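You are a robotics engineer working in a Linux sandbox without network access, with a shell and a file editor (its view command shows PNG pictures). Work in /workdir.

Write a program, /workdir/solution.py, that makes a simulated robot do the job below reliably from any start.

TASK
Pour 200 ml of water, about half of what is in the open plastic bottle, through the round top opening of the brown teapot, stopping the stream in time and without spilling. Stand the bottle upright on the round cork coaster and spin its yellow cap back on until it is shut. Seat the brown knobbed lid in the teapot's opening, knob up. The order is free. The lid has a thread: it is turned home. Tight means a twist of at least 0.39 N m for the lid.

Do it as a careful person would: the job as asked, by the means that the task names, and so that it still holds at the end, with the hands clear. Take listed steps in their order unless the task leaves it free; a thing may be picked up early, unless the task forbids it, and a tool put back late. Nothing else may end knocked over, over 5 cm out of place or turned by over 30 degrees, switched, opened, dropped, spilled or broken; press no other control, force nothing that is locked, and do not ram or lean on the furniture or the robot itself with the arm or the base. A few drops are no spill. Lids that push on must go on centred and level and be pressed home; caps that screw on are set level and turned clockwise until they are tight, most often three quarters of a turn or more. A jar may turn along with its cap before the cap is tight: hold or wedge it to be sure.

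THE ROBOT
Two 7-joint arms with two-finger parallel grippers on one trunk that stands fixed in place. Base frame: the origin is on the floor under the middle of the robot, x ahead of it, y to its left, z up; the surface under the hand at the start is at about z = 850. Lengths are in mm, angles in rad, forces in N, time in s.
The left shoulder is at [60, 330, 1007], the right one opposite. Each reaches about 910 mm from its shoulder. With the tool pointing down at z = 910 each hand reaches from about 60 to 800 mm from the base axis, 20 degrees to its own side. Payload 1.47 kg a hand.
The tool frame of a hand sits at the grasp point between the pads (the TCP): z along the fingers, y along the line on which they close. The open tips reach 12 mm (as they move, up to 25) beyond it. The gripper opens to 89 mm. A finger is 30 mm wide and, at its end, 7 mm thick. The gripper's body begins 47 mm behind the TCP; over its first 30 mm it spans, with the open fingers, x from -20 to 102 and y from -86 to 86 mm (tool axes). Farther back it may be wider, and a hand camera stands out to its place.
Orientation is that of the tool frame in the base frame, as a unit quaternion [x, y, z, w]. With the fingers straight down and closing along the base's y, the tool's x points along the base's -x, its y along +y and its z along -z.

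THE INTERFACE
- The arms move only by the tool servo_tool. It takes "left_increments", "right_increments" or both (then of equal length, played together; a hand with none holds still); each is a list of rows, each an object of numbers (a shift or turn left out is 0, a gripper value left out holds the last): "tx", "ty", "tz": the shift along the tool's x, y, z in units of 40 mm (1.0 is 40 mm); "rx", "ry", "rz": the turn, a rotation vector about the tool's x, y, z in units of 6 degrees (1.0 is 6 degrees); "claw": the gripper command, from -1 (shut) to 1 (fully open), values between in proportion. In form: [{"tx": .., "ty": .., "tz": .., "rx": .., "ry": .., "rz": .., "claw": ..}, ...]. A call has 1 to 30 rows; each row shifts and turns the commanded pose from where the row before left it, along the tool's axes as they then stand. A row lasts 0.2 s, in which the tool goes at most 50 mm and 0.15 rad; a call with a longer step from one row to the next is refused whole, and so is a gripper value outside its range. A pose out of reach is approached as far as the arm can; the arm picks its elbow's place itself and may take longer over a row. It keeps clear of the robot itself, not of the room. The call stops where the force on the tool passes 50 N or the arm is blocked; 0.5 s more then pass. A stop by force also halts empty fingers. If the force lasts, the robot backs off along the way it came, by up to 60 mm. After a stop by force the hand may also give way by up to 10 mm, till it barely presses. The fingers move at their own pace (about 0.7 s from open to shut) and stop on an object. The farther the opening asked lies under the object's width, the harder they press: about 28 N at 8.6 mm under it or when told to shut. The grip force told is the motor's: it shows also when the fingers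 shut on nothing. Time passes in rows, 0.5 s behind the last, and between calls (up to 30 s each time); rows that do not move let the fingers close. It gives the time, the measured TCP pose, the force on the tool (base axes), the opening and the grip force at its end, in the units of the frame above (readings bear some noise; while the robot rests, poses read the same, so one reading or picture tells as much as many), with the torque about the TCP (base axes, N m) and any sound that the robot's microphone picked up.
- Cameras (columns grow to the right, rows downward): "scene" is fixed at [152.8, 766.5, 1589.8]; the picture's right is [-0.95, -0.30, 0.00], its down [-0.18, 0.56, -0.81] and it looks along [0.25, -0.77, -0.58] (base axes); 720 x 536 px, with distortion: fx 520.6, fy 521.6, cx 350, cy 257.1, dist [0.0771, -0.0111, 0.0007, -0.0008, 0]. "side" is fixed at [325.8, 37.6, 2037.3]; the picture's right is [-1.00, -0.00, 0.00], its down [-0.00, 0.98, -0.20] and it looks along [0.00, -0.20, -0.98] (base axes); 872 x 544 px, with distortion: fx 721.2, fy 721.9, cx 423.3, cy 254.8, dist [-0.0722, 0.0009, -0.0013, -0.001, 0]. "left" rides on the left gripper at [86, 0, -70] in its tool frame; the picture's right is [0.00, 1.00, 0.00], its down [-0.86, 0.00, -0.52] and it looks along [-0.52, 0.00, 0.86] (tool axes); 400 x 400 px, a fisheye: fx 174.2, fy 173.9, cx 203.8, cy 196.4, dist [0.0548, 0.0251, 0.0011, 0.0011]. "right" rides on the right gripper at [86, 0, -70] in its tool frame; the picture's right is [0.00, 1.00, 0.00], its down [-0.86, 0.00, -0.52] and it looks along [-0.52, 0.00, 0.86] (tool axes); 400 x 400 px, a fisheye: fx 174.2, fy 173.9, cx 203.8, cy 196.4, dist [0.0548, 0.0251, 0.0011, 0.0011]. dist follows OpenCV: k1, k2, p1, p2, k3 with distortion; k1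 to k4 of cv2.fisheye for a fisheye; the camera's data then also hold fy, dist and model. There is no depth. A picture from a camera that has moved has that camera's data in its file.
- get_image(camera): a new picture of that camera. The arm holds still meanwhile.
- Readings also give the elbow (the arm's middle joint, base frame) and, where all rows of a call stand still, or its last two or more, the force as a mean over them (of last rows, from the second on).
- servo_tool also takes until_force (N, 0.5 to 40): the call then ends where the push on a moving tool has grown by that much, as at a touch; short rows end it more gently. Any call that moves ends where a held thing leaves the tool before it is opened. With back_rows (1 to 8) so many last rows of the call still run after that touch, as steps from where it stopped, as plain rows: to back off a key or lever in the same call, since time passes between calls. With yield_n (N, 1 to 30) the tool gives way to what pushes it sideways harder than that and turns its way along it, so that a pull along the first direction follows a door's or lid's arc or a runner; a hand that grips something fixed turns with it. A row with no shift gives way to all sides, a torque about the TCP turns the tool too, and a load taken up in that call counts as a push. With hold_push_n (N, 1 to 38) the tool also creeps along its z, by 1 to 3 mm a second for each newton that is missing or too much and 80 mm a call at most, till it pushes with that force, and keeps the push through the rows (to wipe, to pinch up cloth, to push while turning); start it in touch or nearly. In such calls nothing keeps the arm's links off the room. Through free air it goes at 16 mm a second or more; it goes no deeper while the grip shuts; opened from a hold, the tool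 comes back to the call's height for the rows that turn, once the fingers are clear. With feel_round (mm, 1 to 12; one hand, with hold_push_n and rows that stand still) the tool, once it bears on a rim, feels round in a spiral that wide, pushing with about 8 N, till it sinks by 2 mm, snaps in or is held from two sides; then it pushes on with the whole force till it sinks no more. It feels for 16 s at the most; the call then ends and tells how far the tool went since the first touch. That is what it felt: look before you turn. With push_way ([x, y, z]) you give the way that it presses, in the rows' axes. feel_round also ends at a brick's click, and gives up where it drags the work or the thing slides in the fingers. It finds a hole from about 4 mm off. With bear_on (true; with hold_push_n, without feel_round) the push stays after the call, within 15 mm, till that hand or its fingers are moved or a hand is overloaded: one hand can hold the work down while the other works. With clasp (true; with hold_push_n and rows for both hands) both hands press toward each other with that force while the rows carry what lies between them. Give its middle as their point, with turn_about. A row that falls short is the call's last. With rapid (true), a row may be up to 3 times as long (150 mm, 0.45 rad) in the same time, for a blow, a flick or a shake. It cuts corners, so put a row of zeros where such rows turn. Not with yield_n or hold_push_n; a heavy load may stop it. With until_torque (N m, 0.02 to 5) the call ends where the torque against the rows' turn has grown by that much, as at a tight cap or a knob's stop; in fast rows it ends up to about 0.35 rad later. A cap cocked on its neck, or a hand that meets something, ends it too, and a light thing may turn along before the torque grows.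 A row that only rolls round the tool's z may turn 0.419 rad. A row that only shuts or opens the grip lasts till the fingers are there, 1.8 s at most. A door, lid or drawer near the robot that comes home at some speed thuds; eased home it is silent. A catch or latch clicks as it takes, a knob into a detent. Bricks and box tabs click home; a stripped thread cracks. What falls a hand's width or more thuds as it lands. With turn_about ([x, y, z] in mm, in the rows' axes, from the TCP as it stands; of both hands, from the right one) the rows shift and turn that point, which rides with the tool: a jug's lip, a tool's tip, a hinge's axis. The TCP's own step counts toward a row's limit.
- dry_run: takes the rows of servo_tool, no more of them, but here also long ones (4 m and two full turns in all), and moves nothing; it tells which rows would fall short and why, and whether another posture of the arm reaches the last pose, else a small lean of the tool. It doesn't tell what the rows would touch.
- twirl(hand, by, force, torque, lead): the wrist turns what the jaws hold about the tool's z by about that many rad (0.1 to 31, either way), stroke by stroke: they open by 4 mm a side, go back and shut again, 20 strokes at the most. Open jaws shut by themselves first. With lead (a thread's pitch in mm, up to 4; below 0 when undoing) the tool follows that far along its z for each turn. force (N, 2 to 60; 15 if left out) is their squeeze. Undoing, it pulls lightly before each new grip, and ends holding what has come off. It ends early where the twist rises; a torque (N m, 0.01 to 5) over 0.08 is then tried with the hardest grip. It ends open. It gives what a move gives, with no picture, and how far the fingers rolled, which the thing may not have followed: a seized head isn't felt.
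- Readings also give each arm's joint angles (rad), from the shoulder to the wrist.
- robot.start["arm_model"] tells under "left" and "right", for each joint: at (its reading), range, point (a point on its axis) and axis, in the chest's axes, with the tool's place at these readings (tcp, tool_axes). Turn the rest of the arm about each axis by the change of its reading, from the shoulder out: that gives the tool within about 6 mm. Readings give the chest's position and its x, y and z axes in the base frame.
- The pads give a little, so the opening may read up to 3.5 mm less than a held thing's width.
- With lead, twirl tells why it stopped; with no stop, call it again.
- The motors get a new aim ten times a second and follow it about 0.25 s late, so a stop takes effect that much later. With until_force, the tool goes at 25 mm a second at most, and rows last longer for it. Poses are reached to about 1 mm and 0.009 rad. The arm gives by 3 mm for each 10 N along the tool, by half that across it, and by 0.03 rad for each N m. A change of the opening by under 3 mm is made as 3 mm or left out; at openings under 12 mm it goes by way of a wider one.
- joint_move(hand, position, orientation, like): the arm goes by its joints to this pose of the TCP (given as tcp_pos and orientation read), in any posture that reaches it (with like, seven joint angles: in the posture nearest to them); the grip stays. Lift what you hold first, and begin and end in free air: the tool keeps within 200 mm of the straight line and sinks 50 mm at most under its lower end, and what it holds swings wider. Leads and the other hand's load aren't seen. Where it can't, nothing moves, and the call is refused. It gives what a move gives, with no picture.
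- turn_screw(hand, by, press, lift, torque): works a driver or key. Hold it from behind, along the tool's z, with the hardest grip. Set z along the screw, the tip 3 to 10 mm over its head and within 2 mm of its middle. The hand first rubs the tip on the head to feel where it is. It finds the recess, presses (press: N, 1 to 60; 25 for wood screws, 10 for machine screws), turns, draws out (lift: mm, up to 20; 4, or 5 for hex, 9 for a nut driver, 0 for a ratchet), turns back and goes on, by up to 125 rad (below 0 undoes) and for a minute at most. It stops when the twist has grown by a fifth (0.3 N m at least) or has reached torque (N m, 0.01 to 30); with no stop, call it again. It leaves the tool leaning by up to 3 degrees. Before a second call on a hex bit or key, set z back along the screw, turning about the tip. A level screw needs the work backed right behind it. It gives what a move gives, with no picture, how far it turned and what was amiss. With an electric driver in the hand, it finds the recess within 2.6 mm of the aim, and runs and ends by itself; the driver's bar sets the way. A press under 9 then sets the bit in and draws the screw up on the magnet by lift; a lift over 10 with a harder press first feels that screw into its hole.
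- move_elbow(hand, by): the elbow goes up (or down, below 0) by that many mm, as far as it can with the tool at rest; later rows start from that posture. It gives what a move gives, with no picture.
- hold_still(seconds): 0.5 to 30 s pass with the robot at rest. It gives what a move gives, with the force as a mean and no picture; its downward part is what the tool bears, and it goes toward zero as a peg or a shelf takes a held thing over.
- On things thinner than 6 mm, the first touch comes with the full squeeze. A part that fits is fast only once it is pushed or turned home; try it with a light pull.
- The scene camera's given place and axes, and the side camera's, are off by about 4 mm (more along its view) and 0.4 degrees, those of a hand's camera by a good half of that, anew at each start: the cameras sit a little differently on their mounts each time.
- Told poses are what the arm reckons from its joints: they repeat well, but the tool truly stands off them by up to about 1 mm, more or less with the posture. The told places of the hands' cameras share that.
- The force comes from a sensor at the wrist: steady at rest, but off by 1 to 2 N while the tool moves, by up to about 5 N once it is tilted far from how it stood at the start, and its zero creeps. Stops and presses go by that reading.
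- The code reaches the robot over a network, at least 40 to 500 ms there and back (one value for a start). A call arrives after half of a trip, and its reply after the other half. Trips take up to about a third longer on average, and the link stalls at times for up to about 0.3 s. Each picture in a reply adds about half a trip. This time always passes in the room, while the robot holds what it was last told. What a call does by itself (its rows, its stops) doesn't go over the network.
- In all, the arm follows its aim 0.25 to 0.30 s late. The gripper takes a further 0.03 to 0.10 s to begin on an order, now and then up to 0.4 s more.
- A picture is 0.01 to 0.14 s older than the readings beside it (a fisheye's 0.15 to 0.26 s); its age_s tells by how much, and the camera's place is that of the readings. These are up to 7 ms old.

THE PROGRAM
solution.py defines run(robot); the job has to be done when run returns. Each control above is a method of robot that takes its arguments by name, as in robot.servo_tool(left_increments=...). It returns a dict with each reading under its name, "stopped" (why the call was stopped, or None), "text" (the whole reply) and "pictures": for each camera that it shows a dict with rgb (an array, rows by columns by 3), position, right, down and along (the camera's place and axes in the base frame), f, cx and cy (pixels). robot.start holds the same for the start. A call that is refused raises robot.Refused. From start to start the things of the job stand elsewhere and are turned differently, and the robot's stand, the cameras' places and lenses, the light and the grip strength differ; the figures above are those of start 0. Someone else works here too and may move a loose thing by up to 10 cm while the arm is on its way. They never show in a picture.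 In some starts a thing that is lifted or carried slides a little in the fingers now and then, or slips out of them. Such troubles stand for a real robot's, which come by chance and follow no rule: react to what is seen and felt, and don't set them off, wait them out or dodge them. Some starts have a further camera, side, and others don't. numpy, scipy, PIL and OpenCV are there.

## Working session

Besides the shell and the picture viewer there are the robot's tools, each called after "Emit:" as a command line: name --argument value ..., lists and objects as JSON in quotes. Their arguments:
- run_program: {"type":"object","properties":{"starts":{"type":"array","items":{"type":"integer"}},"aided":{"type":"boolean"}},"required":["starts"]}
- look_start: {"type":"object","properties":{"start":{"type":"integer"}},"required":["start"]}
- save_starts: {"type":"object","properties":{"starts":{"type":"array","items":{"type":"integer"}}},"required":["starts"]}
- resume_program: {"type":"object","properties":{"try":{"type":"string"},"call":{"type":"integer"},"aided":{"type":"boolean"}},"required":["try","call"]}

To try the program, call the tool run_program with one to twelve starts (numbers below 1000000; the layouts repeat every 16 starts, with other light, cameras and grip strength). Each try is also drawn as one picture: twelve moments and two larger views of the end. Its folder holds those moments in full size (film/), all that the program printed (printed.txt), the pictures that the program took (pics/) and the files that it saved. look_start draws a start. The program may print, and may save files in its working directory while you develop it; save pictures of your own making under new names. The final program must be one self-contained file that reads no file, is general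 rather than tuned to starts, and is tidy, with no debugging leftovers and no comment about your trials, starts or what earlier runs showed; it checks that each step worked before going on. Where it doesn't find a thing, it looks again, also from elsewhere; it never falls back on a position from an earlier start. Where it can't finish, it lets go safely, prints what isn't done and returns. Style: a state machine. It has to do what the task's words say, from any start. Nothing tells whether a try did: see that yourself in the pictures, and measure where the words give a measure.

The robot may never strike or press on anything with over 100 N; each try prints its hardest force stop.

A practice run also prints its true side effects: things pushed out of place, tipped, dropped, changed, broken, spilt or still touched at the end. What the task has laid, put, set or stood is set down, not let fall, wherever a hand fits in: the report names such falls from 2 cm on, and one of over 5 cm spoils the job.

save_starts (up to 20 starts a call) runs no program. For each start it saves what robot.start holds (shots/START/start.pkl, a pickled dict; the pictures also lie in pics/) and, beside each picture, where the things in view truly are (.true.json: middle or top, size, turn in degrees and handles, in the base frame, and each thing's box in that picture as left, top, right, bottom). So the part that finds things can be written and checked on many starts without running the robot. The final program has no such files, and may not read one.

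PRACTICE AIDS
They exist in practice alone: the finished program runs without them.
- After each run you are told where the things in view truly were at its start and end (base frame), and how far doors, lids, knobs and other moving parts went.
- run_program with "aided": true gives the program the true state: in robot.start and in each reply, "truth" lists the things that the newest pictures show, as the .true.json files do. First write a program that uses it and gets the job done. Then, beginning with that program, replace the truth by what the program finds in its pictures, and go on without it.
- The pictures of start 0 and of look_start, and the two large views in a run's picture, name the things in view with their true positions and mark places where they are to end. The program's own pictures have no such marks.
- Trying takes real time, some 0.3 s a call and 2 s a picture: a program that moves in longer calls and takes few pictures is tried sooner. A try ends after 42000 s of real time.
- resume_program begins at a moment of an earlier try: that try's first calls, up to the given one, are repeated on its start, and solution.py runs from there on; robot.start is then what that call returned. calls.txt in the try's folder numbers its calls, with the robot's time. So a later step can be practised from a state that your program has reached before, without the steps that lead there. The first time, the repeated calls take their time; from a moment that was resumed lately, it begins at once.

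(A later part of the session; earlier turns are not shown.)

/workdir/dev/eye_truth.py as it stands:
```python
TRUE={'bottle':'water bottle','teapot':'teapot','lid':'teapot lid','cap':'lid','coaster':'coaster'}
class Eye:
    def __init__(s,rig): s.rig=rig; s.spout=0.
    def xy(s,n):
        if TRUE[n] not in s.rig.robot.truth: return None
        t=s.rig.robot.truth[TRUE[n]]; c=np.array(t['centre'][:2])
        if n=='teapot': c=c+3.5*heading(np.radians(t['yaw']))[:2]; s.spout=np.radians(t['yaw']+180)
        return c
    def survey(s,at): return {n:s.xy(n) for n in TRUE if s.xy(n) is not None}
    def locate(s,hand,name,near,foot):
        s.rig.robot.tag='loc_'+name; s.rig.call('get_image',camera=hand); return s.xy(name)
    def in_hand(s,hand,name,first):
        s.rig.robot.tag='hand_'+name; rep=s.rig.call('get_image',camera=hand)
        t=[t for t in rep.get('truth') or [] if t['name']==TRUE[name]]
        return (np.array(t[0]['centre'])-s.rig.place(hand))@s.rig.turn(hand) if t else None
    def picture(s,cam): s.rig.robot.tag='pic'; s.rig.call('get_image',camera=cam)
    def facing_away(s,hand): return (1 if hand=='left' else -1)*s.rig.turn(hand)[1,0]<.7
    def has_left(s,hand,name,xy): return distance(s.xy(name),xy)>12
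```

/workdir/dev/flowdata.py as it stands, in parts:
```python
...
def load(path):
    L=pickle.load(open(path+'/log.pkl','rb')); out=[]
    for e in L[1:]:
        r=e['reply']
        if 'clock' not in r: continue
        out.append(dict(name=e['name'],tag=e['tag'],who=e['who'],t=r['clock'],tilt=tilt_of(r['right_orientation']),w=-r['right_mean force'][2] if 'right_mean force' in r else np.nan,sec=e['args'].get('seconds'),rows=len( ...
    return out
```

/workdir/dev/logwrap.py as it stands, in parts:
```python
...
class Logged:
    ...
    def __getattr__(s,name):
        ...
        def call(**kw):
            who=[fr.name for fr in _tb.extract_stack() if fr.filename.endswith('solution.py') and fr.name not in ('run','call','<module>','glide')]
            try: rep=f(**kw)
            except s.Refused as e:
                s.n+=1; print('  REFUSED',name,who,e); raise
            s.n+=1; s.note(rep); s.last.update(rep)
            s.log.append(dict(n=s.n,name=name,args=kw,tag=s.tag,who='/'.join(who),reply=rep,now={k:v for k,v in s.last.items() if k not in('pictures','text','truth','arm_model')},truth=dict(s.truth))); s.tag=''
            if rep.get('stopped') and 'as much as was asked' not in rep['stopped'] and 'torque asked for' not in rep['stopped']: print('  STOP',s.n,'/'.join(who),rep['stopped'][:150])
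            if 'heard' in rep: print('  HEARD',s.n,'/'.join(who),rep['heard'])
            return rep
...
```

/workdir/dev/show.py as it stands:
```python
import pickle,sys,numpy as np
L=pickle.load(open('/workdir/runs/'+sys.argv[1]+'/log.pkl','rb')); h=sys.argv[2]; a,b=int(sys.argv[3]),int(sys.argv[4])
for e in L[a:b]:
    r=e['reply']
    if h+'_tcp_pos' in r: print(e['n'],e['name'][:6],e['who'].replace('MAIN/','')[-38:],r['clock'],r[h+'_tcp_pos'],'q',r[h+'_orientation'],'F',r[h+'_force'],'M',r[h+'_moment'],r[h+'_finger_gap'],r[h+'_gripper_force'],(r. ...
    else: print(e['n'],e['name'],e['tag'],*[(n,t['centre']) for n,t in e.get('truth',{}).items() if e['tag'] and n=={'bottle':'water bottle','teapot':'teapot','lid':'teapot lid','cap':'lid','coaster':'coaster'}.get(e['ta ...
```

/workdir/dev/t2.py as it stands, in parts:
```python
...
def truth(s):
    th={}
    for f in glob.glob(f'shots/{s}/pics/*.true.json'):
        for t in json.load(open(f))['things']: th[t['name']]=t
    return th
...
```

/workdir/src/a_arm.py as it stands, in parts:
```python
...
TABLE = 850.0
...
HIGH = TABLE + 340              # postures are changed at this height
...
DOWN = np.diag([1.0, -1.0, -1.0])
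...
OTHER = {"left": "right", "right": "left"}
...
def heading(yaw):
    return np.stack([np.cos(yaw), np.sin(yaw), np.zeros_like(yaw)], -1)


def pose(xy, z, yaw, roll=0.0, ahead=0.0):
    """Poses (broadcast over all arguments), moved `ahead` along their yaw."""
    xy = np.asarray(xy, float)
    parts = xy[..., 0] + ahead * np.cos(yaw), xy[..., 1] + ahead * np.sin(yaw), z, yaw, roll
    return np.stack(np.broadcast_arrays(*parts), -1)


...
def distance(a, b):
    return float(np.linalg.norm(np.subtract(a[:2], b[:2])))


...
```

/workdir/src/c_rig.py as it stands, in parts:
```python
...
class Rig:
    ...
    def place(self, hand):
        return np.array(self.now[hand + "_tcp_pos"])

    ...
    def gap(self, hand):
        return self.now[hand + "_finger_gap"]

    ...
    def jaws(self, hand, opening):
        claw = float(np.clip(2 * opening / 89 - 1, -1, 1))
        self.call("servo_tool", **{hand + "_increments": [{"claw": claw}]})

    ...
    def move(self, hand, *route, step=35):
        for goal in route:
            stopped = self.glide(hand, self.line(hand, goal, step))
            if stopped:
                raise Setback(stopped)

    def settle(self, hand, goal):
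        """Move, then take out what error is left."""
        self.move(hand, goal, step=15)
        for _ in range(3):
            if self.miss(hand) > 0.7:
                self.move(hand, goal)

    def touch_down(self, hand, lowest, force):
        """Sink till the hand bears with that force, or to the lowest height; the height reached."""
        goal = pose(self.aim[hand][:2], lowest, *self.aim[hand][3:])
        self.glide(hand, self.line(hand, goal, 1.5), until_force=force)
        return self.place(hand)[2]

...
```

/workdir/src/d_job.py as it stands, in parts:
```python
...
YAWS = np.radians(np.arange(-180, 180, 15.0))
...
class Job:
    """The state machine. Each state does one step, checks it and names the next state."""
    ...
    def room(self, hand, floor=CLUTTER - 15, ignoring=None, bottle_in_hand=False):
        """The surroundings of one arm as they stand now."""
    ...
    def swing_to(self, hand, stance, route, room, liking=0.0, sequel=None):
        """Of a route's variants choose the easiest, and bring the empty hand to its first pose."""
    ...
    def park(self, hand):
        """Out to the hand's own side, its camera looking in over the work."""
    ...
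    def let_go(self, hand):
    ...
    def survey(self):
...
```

Emit:
run_program --starts '[0,1,2,4,5,6,7,8]' --aided true

```text
start 0: the program ran to its end; ended at 258 s after 187 calls; force stops 0; side effects: water bottle is still touched; picture: runs/012_start0/film.png
truly, at the start (base frame, mm): water bottle middle [279.0, -22.0, 956.0], turned -131.0 degrees; teapot middle [620.0, -264.0, 909.0], turned 5.0 degrees; coaster middle [376.0, 262.0, 853.0], turned -24.0 degrees; teapot lid middle [418.0, -127.0, 870.0], turned 160.0 degrees; rubber stamp middle [530.0, 50.0, 889.0], turned -80.0 degrees; ink pad middle [580.0, 200.0, 858.0], turned -90.0 degrees; lid middle [330.0, -100.0, 856.0], turned -90.0 degrees; stapled receipt bundle middle [391.0, -480.0, 865.0], turned -95.0 degrees; binder clip middle [650.0, 20.0, 858.0], turned -60.0 degrees; back blue clip middle [500.0, -551.0, 905.0], turned to 160.0 degrees (shut 0.0, open 160.0); clear plastic box middle [388.0, -547.0, 891.0], turned -92.0 degrees; front blue clip middle [276.0, -543.0, 905.0], turned to 160.0 degrees (shut 0.0, open 160.0)
truly, at the end (base frame, mm): water bottle middle [377.0, 265.0, 963.0], turned -137.0 degrees; teapot middle [620.0, -264.0, 909.0], turned 5.0 degrees; coaster middle [376.0, 262.0, 853.0], turned -24.0 degrees; teapot lid middle [625.0, -264.0, 979.0], turned -16.0 degrees; lid middle [265.0, 402.0, 866.0], turned -41.0 degrees; ink pad middle [580.0, 200.0, 858.0], turned -90.0 degrees; rubber stamp middle [530.0, 50.0, 889.0], turned -80.0 degrees; binder clip middle [650.0, 20.0, 858.0], turned -60.0 degrees; printer feed button middle [757.0, 220.0, 937.0], slid to -0.0 (shut 0.0, open 3.0); pen middle [720.0, 90.0,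 855.0], turned -20.0 degrees; place mat middle [629.0, 599.0, 852.0], its own corners [[469.0, 823.0, 852.0], [487.0, 381.0, 853.0], [783.0, 381.0, 852.0], [766.0, 823.0, 854.0]], 100% lying open
truly, parts that move: back blue clip turns from 0 (shut) to 160 (open) degrees: 160 at the start, 160 to 160 on the way, 160 at the end; front blue clip turns from 0 (shut) to 160 (open) degrees: 160 at the start, 160 to 160 on the way, 160 at the end; printer feed button slides from 0 (shut) to 3 (open) mm: -0 at the start, -0 to -0 on the way, -0 at the end
  slide 107 bottle [-2.  -0.3 -1.1] 58.0
  slide 141 lid [ 0.4 -1.3  2.4] 19.2
  STOP 184 MAIN/screw_cap/hold_over/move stopped in row 9 (left hand): the held thing left the tool; the commanded pose is now the measured one
  HEARD 184 MAIN/screw_cap/hold_over/move thud
screw_cap: stopped in row 9 (left hand): the held thing left the tool; the commanded pose is now the measured one
poured 206 ['cap'] []

start 1: the program ran to its end; ended at 292 s after 207 calls; force stops 0; side effects: none; picture: runs/012_start1/film.png
truly, at the start (base frame, mm): water bottle middle [479.0, -7.0, 956.0], turned 112.0 degrees; teapot middle [516.0, -204.0, 909.0], turned -176.0 degrees; coaster middle [236.0, 340.0, 853.0], turned -137.0 degrees; teapot lid middle [254.0, -292.0, 870.0], turned 2.0 degrees; lid middle [280.0, -50.0, 856.0], turned -90.0 degrees; stapled receipt bundle middle [341.0, -430.0, 865.0], turned -95.0 degrees; rubber stamp middle [480.0, 100.0, 889.0], turned -80.0 degrees; front blue clip middle [226.0, -493.0, 905.0], turned to 160.0 degrees (shut 0.0, open 160.0); clear plastic box middle [338.0, -497.0, 891.0], turned -92.0 degrees
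truly, at the end (base frame, mm): water bottle middle [235.0, 342.0, 962.0], turned -179.0 degrees; teapot middle [516.0, -204.0, 909.0], turned -176.0 degrees; coaster middle [236.0, 340.0, 853.0], turned -137.0 degrees; teapot lid middle [512.0, -205.0, 979.0], turned 122.0 degrees; lid middle [235.0, 342.0, 1066.0], turned -28.0 degrees; ink pad middle [530.0, 250.0, 858.0], turned -90.0 degrees; rubber stamp middle [480.0, 100.0, 889.0], turned -80.0 degrees
truly, parts that move: front blue clip turns from 0 (shut) to 160 (open) degrees: 160 at the start, 160 to 160 on the way, 160 at the end; printer feed button slides from 0 (shut) to 3 (open) mm: -0 at the start, -0 to -0 on the way, -0 at the end; back blue clip turns from 0 (shut) to 160 (open) degrees: 160 at the start, 160 to 160 on the way, 160 at the end
poured 201 [] [(9.896, 1093.5)]

start 2: the program ran to its end; ended at 293 s after 213 calls; force stops 0; side effects: none; picture: runs/012_start2/film.png
truly, at the start (base frame, mm): water bottle middle [256.0, 122.0, 956.0], turned -62.0 degrees; teapot middle [421.0, -190.0, 909.0], turned 13.0 degrees; coaster middle [346.0, 436.0, 853.0], turned 30.0 degrees; teapot lid middle [201.0, -32.0, 870.0], turned 174.0 degrees; rubber stamp middle [480.0, 150.0, 889.0], turned -80.0 degrees; lid middle [280.0, 0.0, 856.0], turned -90.0 degrees; ink pad middle [530.0, 300.0, 858.0], turned -90.0 degrees
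truly, at the end (base frame, mm): water bottle middle [345.0, 440.0, 962.0], turned -121.0 degrees; teapot middle [421.0, -190.0, 909.0], turned 13.0 degrees; coaster middle [346.0, 437.0, 853.0], turned 30.0 degrees; teapot lid middle [424.0, -190.0, 979.0], turned -32.0 degrees; lid middle [345.0, 440.0, 1066.0], turned -51.0 degrees; ink pad middle [530.0, 300.0, 858.0], turned -90.0 degrees; rubber stamp middle [480.0, 150.0, 889.0], turned -80.0 degrees; printer feed button middle [707.0, 320.0, 937.0], slid to -0.0 (shut 0.0, open 3.0)
truly, parts that move: printer feed button slides from 0 (shut) to 3 (open) mm: -0 at the start, -0 to -0 on the way, -0 at the end; back blue clip turns from 0 (shut) to 160 (open) degrees: 160 at the start, 160 to 160 on the way, 160 at the end; front blue clip turns from 0 (shut) to 160 (open) degrees: 160 at the start, 160 to 160 on the way, 160 at the end
  slide 17 bottle [-9.5 -0.5  1. ] 56.4
  slide 110 bottle [-13.9  -0.8   1.5] 56.7
poured 195 [] [(9.879, 1091.1)]

start 4: the program ran to its end; ended at 241 s after 187 calls; force stops 0; side effects: water bottle/cap is still touched; picture: runs/012_start4/film.png
truly, at the start (base frame, mm): water bottle middle [228.0, -94.0, 956.0], turned -94.0 degrees; teapot middle [509.0, -216.0, 909.0], turned 86.0 degrees; coaster middle [302.0, 409.0, 853.0], turned -156.0 degrees; teapot lid middle [361.0, -233.0, 870.0], turned -72.0 degrees; rubber stamp middle [530.0, 100.0, 889.0], turned -80.0 degrees; lid middle [330.0, -50.0, 856.0], turned -90.0 degrees; binder clip middle [650.0, 70.0, 858.0], turned -60.0 degrees; ink pad middle [580.0, 250.0, 858.0], turned -90.0 degrees; voucher card middle [668.0, -50.0, 850.0], turned -87.0 degrees
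truly, at the end (base frame, mm): water bottle middle [301.0, 410.0, 962.0], turned -122.0 degrees; teapot middle [509.0, -216.0, 909.0], turned 86.0 degrees; coaster middle [302.0, 409.0, 853.0], turned -156.0 degrees; teapot lid middle [509.0, -213.0, 979.0], turned 95.0 degrees; front blue clip middle [276.0, -493.0, 905.0], turned to 160.0 degrees (shut 0.0, open 160.0); rubber stamp middle [530.0, 100.0, 889.0], turned -80.0 degrees; clear plastic box middle [388.0, -497.0, 891.0], turned -92.0 degrees; back blue clip middle [500.0, -501.0, 905.0], turned to 160.0 degrees (shut 0.0, open 160.0)
truly, parts that move: front blue clip turns from 0 (shut) to 160 (open) degrees: 160 at the start, 160 to 160 on the way, 160 at the end; back blue clip turns from 0 (shut) to 160 (open) degrees: 160 at the start, 160 to 160 on the way, 160 at the end; printer feed button slides from 0 (shut) to 3 (open) mm: -0 at the start, -0 to -0 on the way, -0 at the end; left bar cupboard door turns from 0 (shut) to 108 (open) degrees: 0 at the start, 0 to 0 on the way, 0 at the end
take_lid: the lid is not where it was
  STOP 184 MAIN/take_cap/park/move stopped in row 7 (left hand): the held thing left the tool; the commanded pose is now the measured one
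  HEARD 184 MAIN/take_cap/park/move thud, thud
take_cap: stopped in row 7 (left hand): the held thing left the tool; the commanded pose is now the measured one
poured 206 ['cap'] []

start 5: the program ran to its end; ended at 325 s after 204 calls; force stops 0; side effects: none; picture: runs/012_start5/film.png
truly, at the start (base frame, mm): water bottle middle [184.0, 67.0, 956.0], turned 13.0 degrees; teapot middle [623.0, -326.0, 909.0], turned -90.0 degrees; coaster middle [283.0, 195.0, 853.0], turned 29.0 degrees; teapot lid middle [267.0, -339.0, 870.0], turned 8.0 degrees; rubber stamp middle [480.0, 50.0, 889.0], turned -80.0 degrees; lid middle [280.0, -100.0, 856.0], turned -90.0 degrees; ink pad middle [530.0, 200.0, 858.0], turned -90.0 degrees; binder clip middle [600.0, 20.0, 858.0], turned -60.0 degrees
truly, at the end (base frame, mm): water bottle middle [285.0, 195.0, 962.0], turned -45.0 degrees; teapot middle [623.0, -326.0, 909.0], turned -90.0 degrees; coaster middle [283.0, 195.0, 853.0], turned 29.0 degrees; teapot lid middle [623.0, -330.0, 979.0], turned -152.0 degrees; lid middle [285.0, 195.0, 1066.0], turned -28.0 degrees; rubber stamp middle [480.0, 50.0, 889.0], turned -80.0 degrees; ink pad middle [530.0, 200.0, 858.0], turned -90.0 degrees; binder clip middle [600.0, 20.0, 858.0], turned -60.0 degrees; printer feed button middle [707.0, 220.0, 937.0], slid to -0.0 (shut 0.0, open 3.0)
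truly, parts that move: back blue clip turns from 0 (shut) to 160 (open) degrees: 160 at the start, 160 to 160 on the way, 160 at the end; front blue clip turns from 0 (shut) to 160 (open) degrees: 160 at the start, 160 to 160 on the way, 160 at the end; printer feed button slides from 0 (shut) to 3 (open) mm: -0 at the start, -0 to -0 on the way, -0 at the end
poured 202 [] [(4.625, 1087.9)]

start 6: the program ran to its end; ended at 321 s after 218 calls; force stops 0; side effects: none; picture: runs/012_start6/film.png
truly, at the start (base frame, mm): water bottle middle [268.0, 100.0, 956.0], turned -171.0 degrees; teapot middle [687.0, -234.0, 909.0], turned 176.0 degrees; coaster middle [256.0, 236.0, 853.0], turned -26.0 degrees; teapot lid middle [367.0, -213.0, 870.0], turned -83.0 degrees; rubber stamp middle [530.0, 100.0, 889.0], turned -80.0 degrees; lid middle [330.0, -50.0, 856.0], turned -90.0 degrees; ink pad middle [580.0, 250.0, 858.0], turned -90.0 degrees
truly, at the end (base frame, mm): water bottle middle [257.0, 238.0, 962.0], turned 179.0 degrees; teapot middle [687.0, -234.0, 909.0], turned 176.0 degrees; coaster middle [256.0, 236.0, 853.0], turned -26.0 degrees; teapot lid middle [684.0, -233.0, 979.0], turned 96.0 degrees; lid middle [257.0, 238.0, 1066.0], turned 124.0 degrees; rubber stamp middle [530.0, 100.0, 889.0], turned -80.0 degrees; ink pad middle [580.0, 250.0, 858.0], turned -90.0 degrees
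truly, parts that move: back blue clip turns from 0 (shut) to 160 (open) degrees: 160 at the start, 160 to 160 on the way, 160 at the end; front blue clip turns from 0 (shut) to 160 (open) degrees: 160 at the start, 160 to 160 on the way, 160 at the end
take_lid: the lid is not where it was
poured 200 [] [(4.206, 1088.0)]

start 7: the program ran to its end; ended at 307 s after 212 calls; force stops 0; side effects: water bottle is still touched; picture: runs/012_start7/film.png
truly, at the start (base frame, mm): water bottle middle [347.0, 101.0, 956.0], turned -60.0 degrees; teapot middle [471.0, -179.0, 909.0], turned -108.0 degrees; coaster middle [203.0, 336.0, 853.0], turned 108.0 degrees; teapot lid middle [206.0, -71.0, 870.0], turned 179.0 degrees; lid middle [280.0, -50.0, 856.0], turned -90.0 degrees; rubber stamp middle [480.0, 100.0, 889.0], turned -80.0 degrees
truly, at the end (base frame, mm): water bottle middle [196.0, 342.0, 963.0], turned -16.0 degrees; teapot middle [471.0, -179.0, 909.0], turned -108.0 degrees; coaster middle [203.0, 336.0, 853.0], turned 108.0 degrees; teapot lid middle [471.0, -182.0, 979.0], turned -5.0 degrees; lid middle [196.0, 342.0, 1066.0], turned -15.0 degrees; ink pad middle [530.0, 250.0, 858.0], turned -90.0 degrees; rubber stamp middle [480.0, 100.0, 889.0], turned -80.0 degrees
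truly, parts that move: printer feed button slides from 0 (shut) to 3 (open) mm: -0 at the start, -0 to -0 on the way, -0 at the end; front blue clip turns from 0 (shut) to 160 (open) degrees: 160 at the start, 160 to 160 on the way, 160 at the end; back blue clip turns from 0 (shut) to 160 (open) degrees: 160 at the start, 160 to 160 on the way, 160 at the end
  slide 113 bottle [-6.7  1.  -0.6] 56.9
  slide 116 bottle [-12.7   0.6  -0.3] 56.9
  slide 198 cap [ 0.7 -0.1 -3.4] 31.2
screw_cap: the left arm has no clear way there
poured 209 ['cap'] [(4.119, 1084.0)]

start 8: the program ran to its end; ended at 309 s after 208 calls; force stops 0; side effects: none; picture: runs/012_start8/film.png
truly, at the start (base frame, mm): water bottle middle [235.0, -123.0, 956.0], turned 170.0 degrees; teapot middle [651.0, -317.0, 909.0], turned 140.0 degrees; coaster middle [392.0, 100.0, 853.0], turned -145.0 degrees; teapot lid middle [433.0, -55.0, 870.0], turned -179.0 degrees; rubber stamp middle [530.0, 50.0, 889.0], turned -80.0 degrees; front blue clip middle [276.0, -543.0, 905.0], turned to 160.0 degrees (shut 0.0, open 160.0); stapled receipt bundle middle [391.0, -480.0, 865.0], turned -95.0 degrees; clear plastic box middle [388.0, -547.0, 891.0], turned -92.0 degrees; ink pad middle [580.0, 200.0, 858.0], turned -90.0 degrees; binder clip middle [650.0, 20.0, 858.0], turned -60.0 degrees; back blue clip middle [500.0, -551.0, 905.0], turned to 160.0 degrees (shut 0.0, open 160.0); lid middle [330.0, -100.0, 856.0], turned -90.0 degrees; pen middle [720.0, 90.0, 855.0], turned -20.0 degrees; voucher card middle [668.0, -100.0, 850.0], turned -87.0 degrees
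truly, at the end (base frame, mm): water bottle middle [390.0, 99.0, 962.0], turned 118.0 degrees; teapot middle [651.0, -317.0, 909.0], turned 140.0 degrees; coaster middle [392.0, 100.0, 853.0], turned -145.0 degrees; teapot lid middle [649.0, -315.0, 979.0], turned -39.0 degrees; lid middle [390.0, 99.0, 1066.0], turned 179.0 degrees; rubber stamp middle [530.0, 50.0, 889.0], turned -80.0 degrees; binder clip middle [650.0, 20.0, 858.0], turned -60.0 degrees; ink pad middle [580.0, 200.0, 858.0], turned -90.0 degrees; voucher card middle [668.0, -100.0, 850.0], turned -87.0 degrees
truly, parts that move: front blue clip turns from 0 (shut) to 160 (open) degrees: 160 at the start, 160 to 160 on the way, 160 at the end; back blue clip turns from 0 (shut) to 160 (open) degrees: 160 at the start, 160 to 160 on the way, 160 at the end; printer feed button slides from 0 (shut) to 3 (open) mm: -0 at the start, -0 to -0 on the way, -0 at the end
poured 201 [] [(4.171, 1087.9)]
```

```bash
cd /workdir; python3 dev/show.py 012_start0 left 150 190 | cut -c1-200 | grep -v "grasp_bottle\|loc_bottle"; echo; python3 dev/show.py 012_start4 left 176 190 | cut -c1-200; echo;  python3 dev/show.py 012_start7 left 186 212 | cut -c1-200
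```

```text
150 get_image pic
151 servo_ take_cap/park/rise/move 202.5 [260.2, 570.0, 1290.1] q [0.866, 0.499, 0.002, -0.001] F [-0.1, 0.4, -0.3] M [-0.04, -0.01, 0.01] 88.7 0.1  
152 joint_ take_cap/park/swing_to/swing 206.3 [260.1, 569.9, 1290.1] q [0.866, 0.499, 0.002, -0.001] F [0.2, 0.3, 0.0] M [-0.04, 0.03, 0.0] 88.7 0.0  
153 servo_ take_cap/pinch/jaws 207.5 [260.1, 570.0, 1290.1] q [0.866, 0.499, 0.002, -0.001] F [0.2, 0.3, -0.1] M [-0.04, 0.03, 0.0] 60.0 0.1  
154 joint_ take_cap/pinch/swing_to/swing 210.7 [329.1, -100.5, 1188.9] q [1.0, 0.002, 0.001, -0.004] F [0.3, 0.0, -0.1] M [-0.01, 0.05, 0.0] 60.0 0.0  
155 get_image loc_cap ('lid', [330.0, -100.0, 856.0])
156 servo_ take_cap/pinch/centre_on/move 213.4 [330.7, -101.1, 970.4] q [1.0, -0.002, -0.002, 0.004] F [0.3, 0.3, 0.3] M [-0.05, 0.03, 0.02] 60.0 0.0  
157 get_image loc_cap ('lid', [330.0, -100.0, 856.0])
158 servo_ take_cap/pinch/centre_on/move 220.2 [330.0, -99.8, 970.6] q [0.003, 1.0, 0.0, 0.002] F [-0.3, 0.6, 0.1] M [-0.06, -0.06, 0.0] 60.0 0.0  
159 get_image loc_cap ('lid', [330.0, -100.0, 856.0])
160 servo_ take_cap/pinch/move 222.0 [329.6, -99.9, 907.7] q [-0.003, 1.0, 0.0, 0.001] F [0.3, 0.4, 0.3] M [-0.04, 0.04, 0.01] 60.0 0.1  
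161 get_image loc_cap ('lid', [330.0, -100.0, 856.0])
162 servo_ take_cap/pinch/settle/move 223.7 [329.7, -100.8, 877.3] q [0.002, 1.0, -0.001, -0.003] F [0.1, 0.3, 0.1] M [-0.02, 0.01, 0.01] 60.0 0.1  
163 servo_ take_cap/pinch/settle/move 224.7 [330.1, -99.5, 877.2] q [-0.002, 1.0, 0.0, 0.002] F [0.1, 0.3, 0.1] M [-0.03, 0.0, 0.01] 60.0 0.0  
164 servo_ take_cap/pinch/grip/jaws 226.6 [330.2, -99.6, 877.3] q [-0.003, 1.0, 0.0, 0.002] F [0.1, 0.1, 0.1] M [0.0, 0.0, 0.01] 31.6 27.8  
165 get_image hand_cap ('lid', [330.0, -99.0, 857.0])
166 servo_ take_cap/pinch/move 228.3 [329.6, -100.4, 893.0] q [0.002, 1.0, 0.0, 0.002] F [-0.1, 0.3, -0.3] M [-0.04, -0.03, 0.0] 31.6 27.6  
167 get_image hand_cap ('lid', [329.0, -100.0, 872.0])
168 servo_ take_cap/park/rise/move 231.5 [332.1, -100.0, 1190.5] q [0.002, 1.0, 0.003, -0.003] F [0.1, 0.3, -0.3] M [-0.03, -0.01, 0.0] 31.3 27.2  
169 servo_ take_cap/park/move 236.6 [256.8, 520.5, 1287.5] q [-0.384, 0.923, -0.002, 0.001] F [0.0, 0.1, 0.1] M [0.01, -0.01, 0.01] 31.3 26.5  
183 get_image hand_bottle ('water bottle', [377.0, 265.0, 963.0])
184 servo_ screw_cap/hold_over/move 257.3 [361.2, 311.5, 1202.3] q [-0.641, 0.768, 0.003, -0.001] F [0.2, 0.3, -0.1] M [-0.04, 0.05, 0.0] 0.0 22.2 stopped in row 9 (left hand): the held thing left the
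185 get_image pic
186 get_image pic
187 get_image pic

176 get_image loc_cap ('lid', [330.0, -50.0, 856.0])
177 servo_ take_cap/pinch/settle/move 231.1 [330.8, -50.1, 877.8] q [-0.003, 1.0, 0.002, 0.002] F [-0.1, -0.2, 0.1] M [0.03, -0.02, 0.0] 60.0 0.1  
178 servo_ take_cap/pinch/settle/move 232.0 [330.0, -50.6, 877.5] q [0.002, 1.0, -0.001, -0.002] F [0.0, 0.0, 0.2] M [0.02, 0.0, 0.01] 60.0 0.0  
179 servo_ take_cap/pinch/grip/jaws 233.9 [330.0, -50.6, 877.5] q [0.002, 1.0, -0.001, -0.002] F [-0.1, -0.1, 0.2] M [0.04, -0.01, 0.0] 31.5 27.8  
180 get_image hand_cap ('lid', [330.0, -50.0, 857.0])
181 servo_ take_cap/pinch/move 235.4 [329.9, -49.1, 892.6] q [-0.001, 1.0, -0.002, 0.001] F [-0.1, -0.1, 0.0] M [0.02, -0.01, 0.01] 31.5 27.4  
182 get_image hand_cap ('lid', [330.0, -49.0, 872.0])
183 servo_ take_cap/park/rise/move 238.4 [329.5, -50.8, 1190.1] q [0.0, 1.0, 0.001, 0.0] F [0.1, 0.2, 0.0] M [-0.02, -0.01, 0.0] 31.5 28.1  
184 servo_ take_cap/park/move 240.5 [306.9, 135.9, 1221.8] q [-0.172, 0.985, -0.002, 0.002] F [0.5, 0.1, -0.2] M [-0.01, 0.06, 0.01] 0.0 22.6 stopped in row 7 (left hand): the held thing left the tool
185 get_image pic
186 get_image pic
187 get_image pic

186 get_image loc_bottle ('water bottle', [196.0, 343.0, 962.0])
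187 servo_ steady_bottle/grasp_bottle/move 251.2 [258.6, 519.3, 1291.0] q [-0.382, 0.924, 0.001, 0.001] F [0.2, 0.2, 0.0] M [-0.04, 0.03, 0.01] 31.2 28.3  
188 get_image loc_bottle ('water bottle', [196.0, 343.0, 962.0])
189 servo_ steady_bottle/grasp_bottle/move 252.5 [258.7, 519.3, 1291.0] q [-0.382, 0.924, 0.001, 0.001] F [0.2, 0.3, 0.0] M [-0.04, 0.03, 0.01] 31.2 28.0  
190 servo_ steady_bottle/grasp_bottle/grip/jaws 253.8 [258.7, 519.3, 1291.0] q [-0.382, 0.924, 0.001, 0.001] F [0.1, 0.2, 0.0] M [-0.02, 0.02, 0.0] 31.2 28.2  
191 get_image hand_bottle ('water bottle', [195.0, 343.0, 963.0])
192 servo_ screw_cap/hold_over/move 259.4 [181.6, 341.1, 1189.7] q [0.999, 0.048, -0.002, -0.002] F [0.0, 0.0, 0.1] M [-0.01, 0.01, 0.0] 31.2 27.8  
193 get_image hand_cap ('lid', [182.0, 341.0, 1169.0])
194 servo_ screw_cap/hold_over/centre_on/move 261.1 [181.1, 341.5, 1149.1] q [0.999, 0.043, 0.002, 0.001] F [0.2, 0.1, 0.0] M [-0.03, 0.03, 0.01] 31.2 28.1  
195 get_image loc_bottle ('water bottle', [195.0, 343.0, 962.0])
196 servo_ screw_cap/hold_over/centre_on/move 267.7 [211.3, 344.7, 1148.8] q [-0.042, 0.999, 0.0, -0.001] F [0.0, 0.2, 0.0] M [-0.04, 0.0, 0.0] 31.2 27.6  
197 get_image loc_bottle ('water bottle', [195.0, 343.0, 962.0])
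198 get_image hand_cap ('lid', [210.0, 345.0, 1131.0])
199 servo_ screw_cap/hold_over/move 269.6 [195.4, 342.3, 1114.8] q [-0.043, 0.999, 0.0, -0.001] F [0.2, 0.2, 0.0] M [-0.03, 0.04, 0.01] 31.2 27.3  
200 servo_ screw_cap/settle/move 270.9 [195.8, 343.4, 1097.6] q [-0.044, 0.999, 0.0, -0.001] F [0.1, 0.2, 0.1] M [-0.02, 0.02, 0.01] 31.2 27.9  
201 get_image hand_cap ('lid', [195.0, 343.0, 1080.0])
202 servo_ screw_cap/touch_down 274.2 [196.1, 343.1, 1086.7] q [-0.044, 0.999, -0.001, 0.001] F [-0.2, 0.1, 0.7] M [-0.03, 0.0, 0.01] 31.2 28.1 stopped in row 11 (left hand): the force on the tool cha
203 get_image pic
204 twirl screw_cap 301.0 [195.3, 343.2, 1084.0] q [0.447, 0.895, -0.002, 0.005] F [0.0, 0.1, 0.2] M [-0.01, 0.0, 0.01] 46.4 0.1 the twist at the wrist rose to the torque asked for 
205 servo_ screw_cap/let_go/jaws 302.1 [195.3, 343.3, 1084.0] q [0.447, 0.895, -0.002, 0.005] F [0.1, 0.2, 0.2] M [-0.02, 0.0, 0.01] 54.2 0.1  
206 servo_ screw_cap/let_go/move 303.7 [194.8, 343.6, 1113.6] q [0.447, 0.895, -0.001, 0.0] F [0.0, 0.2, -0.2] M [-0.04, 0.0, 0.01] 54.2 0.1  
207 get_image pic
208 get_image pic
209 servo_ screw_cap/park/rise/move 305.4 [196.0, 343.0, 1130.2] q [0.447, 0.895, -0.001, 0.0] F [0.0, 0.3, 0.1] M [-0.04, 0.0, 0.01] 54.2 0.1  
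210 get_image pic
211 get_image pic
```

View /workdir/runs/012_start4/film.png

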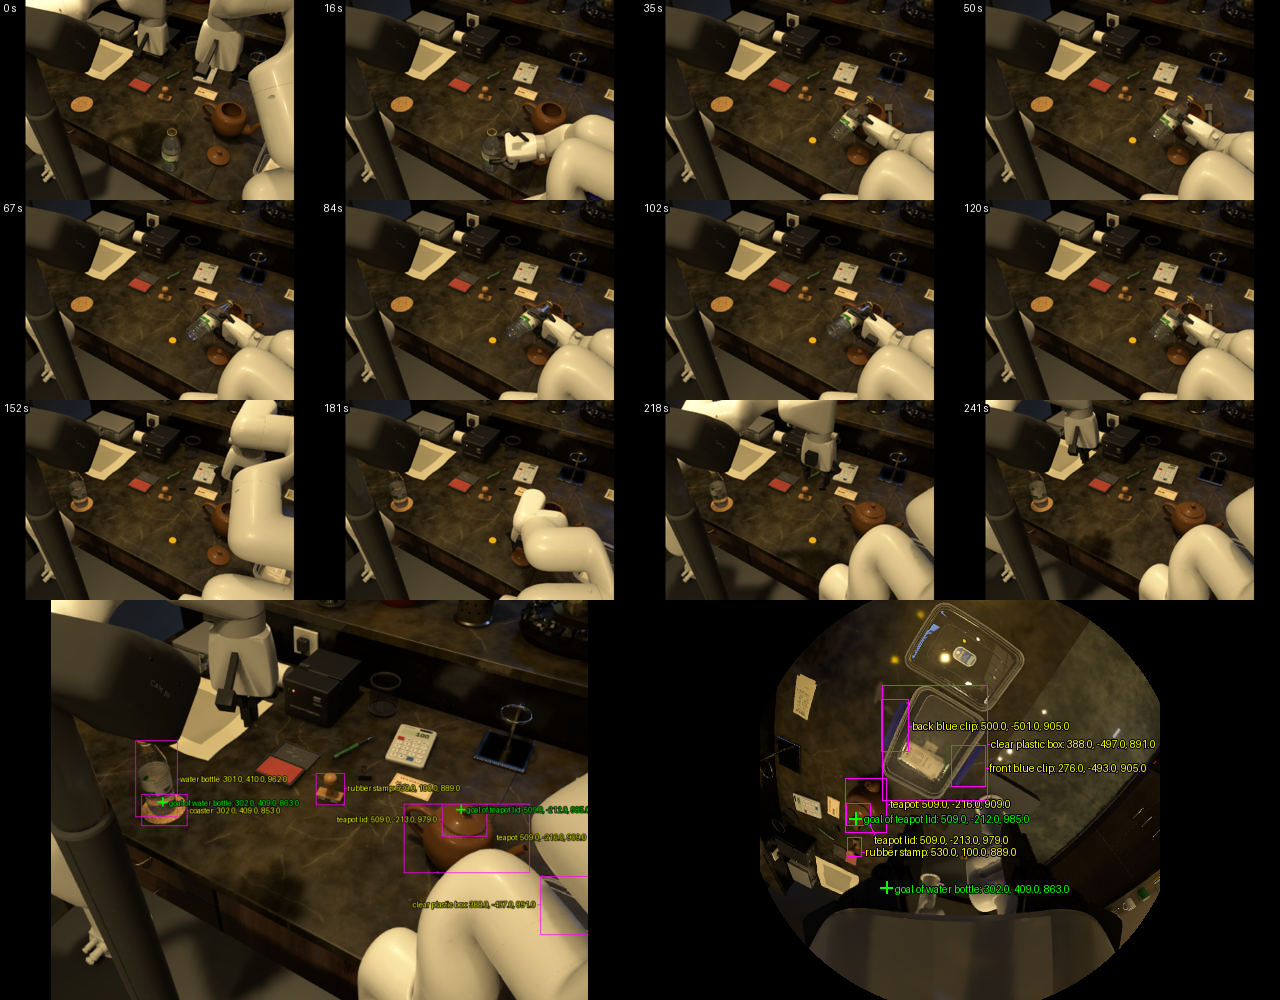

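```bash
cd /workdir && cat > dev/inhand.py <<'E'
import pickle,sys,numpy as np,glob
from scipy.spatial.transform import Rotation as Rot
N={'bottle':'water bottle','lid':'teapot lid','cap':'lid'}
what=sys.argv[1]; h='left' if what=='cap' else 'right'
for run in sys.argv[2:]:
    L=pickle.load(open(run+'/log.pkl','rb')); o=[]; 
    for e in L[1:]:
        n=e['now']; r=e['reply']
        if e['name']=='get_image':
            for t in r.get('truth') or []:
                if t['name']==N[what]:
                    d=(np.array(t['centre'])-n[h+'_tcp_pos'])@Rot.from_quat(n[h+'_orientation']).as_matrix()
                    if np.linalg.norm(d)<40 and n[h+'_finger_gap']<59.5: 
                        if not o or np.abs(d-last).max()>(1.2 if what!='cap' else 0): o.append('%d t%.0f [%.0f %.0f %.1f] g%.1f'%(e['n'],n['clock'],*d,n[h+'_finger_gap'])); last=d
        elif what=='cap' and 'screw_cap' in e['who'] and (e['name']=='twirl' or 'touch' in e['who']): o.append('%s z%.1f %s'%(e['name'][:2],r['left_tcp_pos'][2],(r.get('fingers rolled',''),r.get('strokes',''))))
    print(run[-9:],' | '.join(o))
E
python3 dev/inhand.py cap runs/012_*; python3 dev/inhand.py lid runs/012_*; python3 dev/inhand.py bottle runs/012_*
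```

```text
12_start0 165 t227 [0 1 20.3] g31.6 | 167 t228 [1 0 21.0] g31.6 | 172 t242 [0 0 20.8] g31.3 | 176 t247 [0 0 20.7] g31.3 | 178 t249 [0 0 20.7] g31.3 | 183 t254 [0 0 20.8] g31.3
12_start1 164 t199 [0 -1 20.3] g31.4 | 166 t201 [0 -0 21.2] g31.4 | 171 t214 [-1 1 21.8] g31.4 | 173 t216 [-1 1 21.7] g31.4 | 177 t220 [-0 1 21.7] g31.4 | 179 t221 [-1 1 21.8] g31.4 | 182 t224 [0 -0 21.8] g31.4 | 184 t227 [-0 -0 21.7] g31.4 | 186 t228 [0 -1 21.3] g31.4 | 188 t234 [1 0 21.2] g31.4 | 192 t237 [1 -0 21.4] g31.4 | se z1097.0 ('', '') | 194 t239 [1 -0 21.0] g31.4 | tw z1093.5 (9.896, 5)
12_start2 170 t203 [-1 0 20.9] g31.7 | 172 t204 [-0 0 21.6] g31.7 | 177 t216 [-0 1 20.4] g31.2 | 183 t222 [-0 0 20.4] g31.2 | 185 t223 [-0 1 20.4] g31.2 | 190 t228 [-0 -0 20.6] g31.2 | 192 t230 [-1 1 20.6] g31.2 | 194 t236 [-0 -1 19.9] g31.2 | 198 t238 [-0 -1 20.6] g31.2 | se z1096.1 ('', '') | 200 t240 [-0 -0 20.1] g31.2 | tw z1091.1 (9.879, 5)
12_start4 180 t234 [-0 1 20.5] g31.5 | 182 t235 [-0 0 20.6] g31.5
12_start5 160 t235 [0 -1 20.8] g31.6 | 162 t236 [0 -0 20.4] g31.6 | 167 t250 [0 0 20.7] g31.6 | 169 t253 [0 0 20.7] g31.6 | 171 t255 [0 0 20.8] g31.6 | 173 t257 [0 0 20.8] g31.6 | 175 t259 [0 0 20.7] g31.6 | 178 t263 [0 0 20.8] g31.6 | 180 t267 [1 -0 21.9] g31.6 | 182 t269 [1 -1 20.9] g31.6 | 184 t276 [0 -0 21.1] g31.6 | 189 t281 [1 -0 21.4] g31.6 | se z1090.1 ('', '') | 191 t284 [1 -1 21.1] g31.6 | tw z1087.9 (4.625, 3)
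12_start6 174 t241 [0 0 21.1] g31.6 | 176 t243 [0 -0 21.9] g31.6 | 181 t256 [-0 0 21.5] g31.6 | 183 t258 [-0 0 21.6] g31.6 | 187 t262 [-0 0 21.6] g31.6 | 189 t264 [-0 0 21.6] g31.6 | 192 t266 [-0 0 21.6] g31.6 | 194 t270 [-0 1 21.1] g31.6 | 196 t271 [-0 0 22.3] g31.6 | 198 t278 [0 0 21.9] g31.6 | 203 t282 [-0 -0 21.3] g31.6 | se z1090.8 ('', '') | 205 t285 [0 -0 21.8] g31.6 | tw z1088.0 (4.206, 3)
12_start7 173 t229 [1 0 21.2] g31.6 | 175 t230 [1 -0 21.7] g31.6 | 180 t243 [1 0 21.0] g31.2 | 182 t245 [1 0 21.0] g31.2 | 184 t248 [1 0 20.9] g31.2 | 186 t249 [1 0 21.0] g31.2 | 191 t254 [1 0 21.0] g31.2 | 193 t259 [0 0 20.7] g31.2 | 195 t261 [1 -0 21.1] g31.2 | 197 t268 [1 0 17.8] g31.2 | 201 t271 [1 -0 17.6] g31.2 | se z1086.7 ('', '') | 203 t274 [1 0 17.7] g31.2 | tw z1084.0 (4.119, 4)
12_start8 163 t220 [0 -0 20.7] g31.2 | 165 t221 [0 -0 21.7] g31.2 | 170 t235 [0 -0 21.2] g31.2 | 172 t237 [0 -0 21.2] g31.2 | 176 t241 [0 -0 21.2] g31.2 | 178 t243 [0 -0 21.2] g31.2 | 183 t251 [0 -1 21.5] g31.2 | 185 t253 [0 -0 21.8] g31.2 | 187 t260 [1 0 21.4] g31.2 | 193 t265 [1 0 20.8] g31.2 | se z1090.4 ('', '') | 195 t268 [1 0 21.4] g31.2 | tw z1087.9 (4.171, 4)
12_start0 131 t172 [-1 1 30.8] g19.6 | 140 t188 [-1 -1 33.2] g19.2
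12_start1 132 t155 [0 -0 30.3] g19.6
12_start2 133 t151 [-0 0 29.9] g19.5
12_start4 148 t183 [0 -0 30.6] g19.8
12_start5 126 t176 [0 0 29.6] g19.5
12_start6 143 t191 [0 -0 30.5] g19.5
12_start7 140 t175 [-1 0 30.8] g19.9
12_start8 130 t166 [-0 -0 30.1] g19.5 | 139 t182 [1 0 30.3] g19.5
12_start0 15 t22 [2 0 5.4] g58.5 | 107 t134 [-0 -0 4.3] g58.0 | 183 t254 [2 1 6.3] g58.5
12_start1 15 t20 [2 -0 6.7] g56.2 | 198 t281 [2 0 5.2] g55.9
12_start2 15 t18 [2 0 5.5] g56.7 | 17 t20 [-7 -0 6.5] g56.4 | 110 t120 [-11 -1 7.0] g56.7 | 188 t226 [2 0 6.0] g56.7
12_start4 15 t19 [2 -0 5.1] g58.1 | 19 t23 [1 -1 5.6] g57.8 | 26 t34 [-2 -0 5.7] g57.4 | 116 t131 [-0 -0 6.4] g56.6
12_start5 15 t22 [2 -0 4.9] g57.7 | 17 t24 [2 1 5.4] g57.7 | 27 t43 [2 -1 5.8] g58.0 | 102 t133 [2 1 5.7] g57.7 | 195 t312 [2 0 3.8] g56.4
12_start6 15 t24 [2 -0 6.2] g57.7 | 192 t266 [2 -0 4.7] g58.0
12_start7 15 t21 [3 -0 4.9] g56.9 | 70 t84 [2 0 4.5] g56.9 | 113 t132 [-4 1 4.4] g56.9 | 116 t139 [-10 0 4.6] g56.9 | 191 t254 [3 -0 5.2] g58.1 | 207 t304 [3 -1 3.8] g56.9
12_start8 15 t21 [2 -0 5.5] g57.9 | 70 t85 [1 -0 6.3] g58.5 | 109 t133 [1 -1 5.0] g57.9 | 181 t246 [3 -1 6.0] g57.3 | 199 t296 [3 -2 4.0] g57.3
```

```bash
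cd /workdir && cat > dev/x5.py <<'E'
def MAIN(r):
    j=Job(r); j.survey(); rig=j.rig
    for hand,name,op in (('right','lid',30),('left','cap',42)):
        j.park(OTHER[hand]); o=name+': '; n=0
        while n<26:
            j.eye.picture(hand); xy=j.at[name]=j.eye.xy(name); rig.jaws(hand,op)
            if rig.aim[hand][2]>1100:
                route=j.swing_to(hand,DOWN,[pose(xy,HIGH,YAWS),pose(xy,TABLE+40,YAWS)],j.room(hand,floor=TABLE-30)); yaw=route[0,3]
            rig.move(hand,pose(xy,TABLE+75,yaw)); j.eye.picture(hand); xy=j.eye.xy(name)
            rig.settle(hand,pose(xy,TABLE+(55 if name=='lid' else 33),yaw)); z=rig.touch_down(hand,TABLE+10,2.5); o+=' touch %.1f'%z
            z+=1.8; rig.move(hand,pose(xy,z,yaw)); rig.jaws(hand,0); o+=' z%.1f g%.1f'%(rig.place(hand)[2],rig.gap(hand)); last=j.eye.in_hand(hand,name,None); o+=str(last.round(1))
            others=[j.at[k] for k in j.at if k!=name]; way=max(heading(YAWS)[:,:2],key=lambda w:min(distance(xy+w*d,p) for p in others+[np.array([130,xy[1]]),np.array([xy[0],-450])] for d in (60,120)))
            try:
                rig.move(hand,pose(xy,z+20,yaw))
                while n<26:
                    n+=1; rig.move(hand,pose(xy+way*120*(n%2),z+20,yaw),step=25); now=j.eye.in_hand(hand,name,None)
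                    if now is not None and np.linalg.norm(now-last)>1.8: o+=' | %d %s g%.1f'%(n,now.round(1),rig.gap(hand)); last=now
                rig.touch_down(hand,z-8,3); j.let_go(hand)
            except Setback as e:
                o+=' | %d DROP'%n; rig.jaws(hand,55); rig.move(hand,pose(rig.aim[hand][:2],TABLE+120,yaw)); j.eye.picture(hand); o+=str(r.truth[TRUE[name]]['centre'][2])
        j.at[name]=j.eye.xy(name); print(o)
E
sed -i "s/and 'torque asked for' not in rep\['stopped'\]/and 'torque asked for' not in rep['stopped'] and 'left the tool' not in rep['stopped']/" dev/logwrap.py
cat src/a_arm.py dev/eye_truth.py src/c_rig.py src/c_gauge.py src/d_job.py dev/logwrap.py dev/x5.py > solution.py
```

```text
(no output)
```

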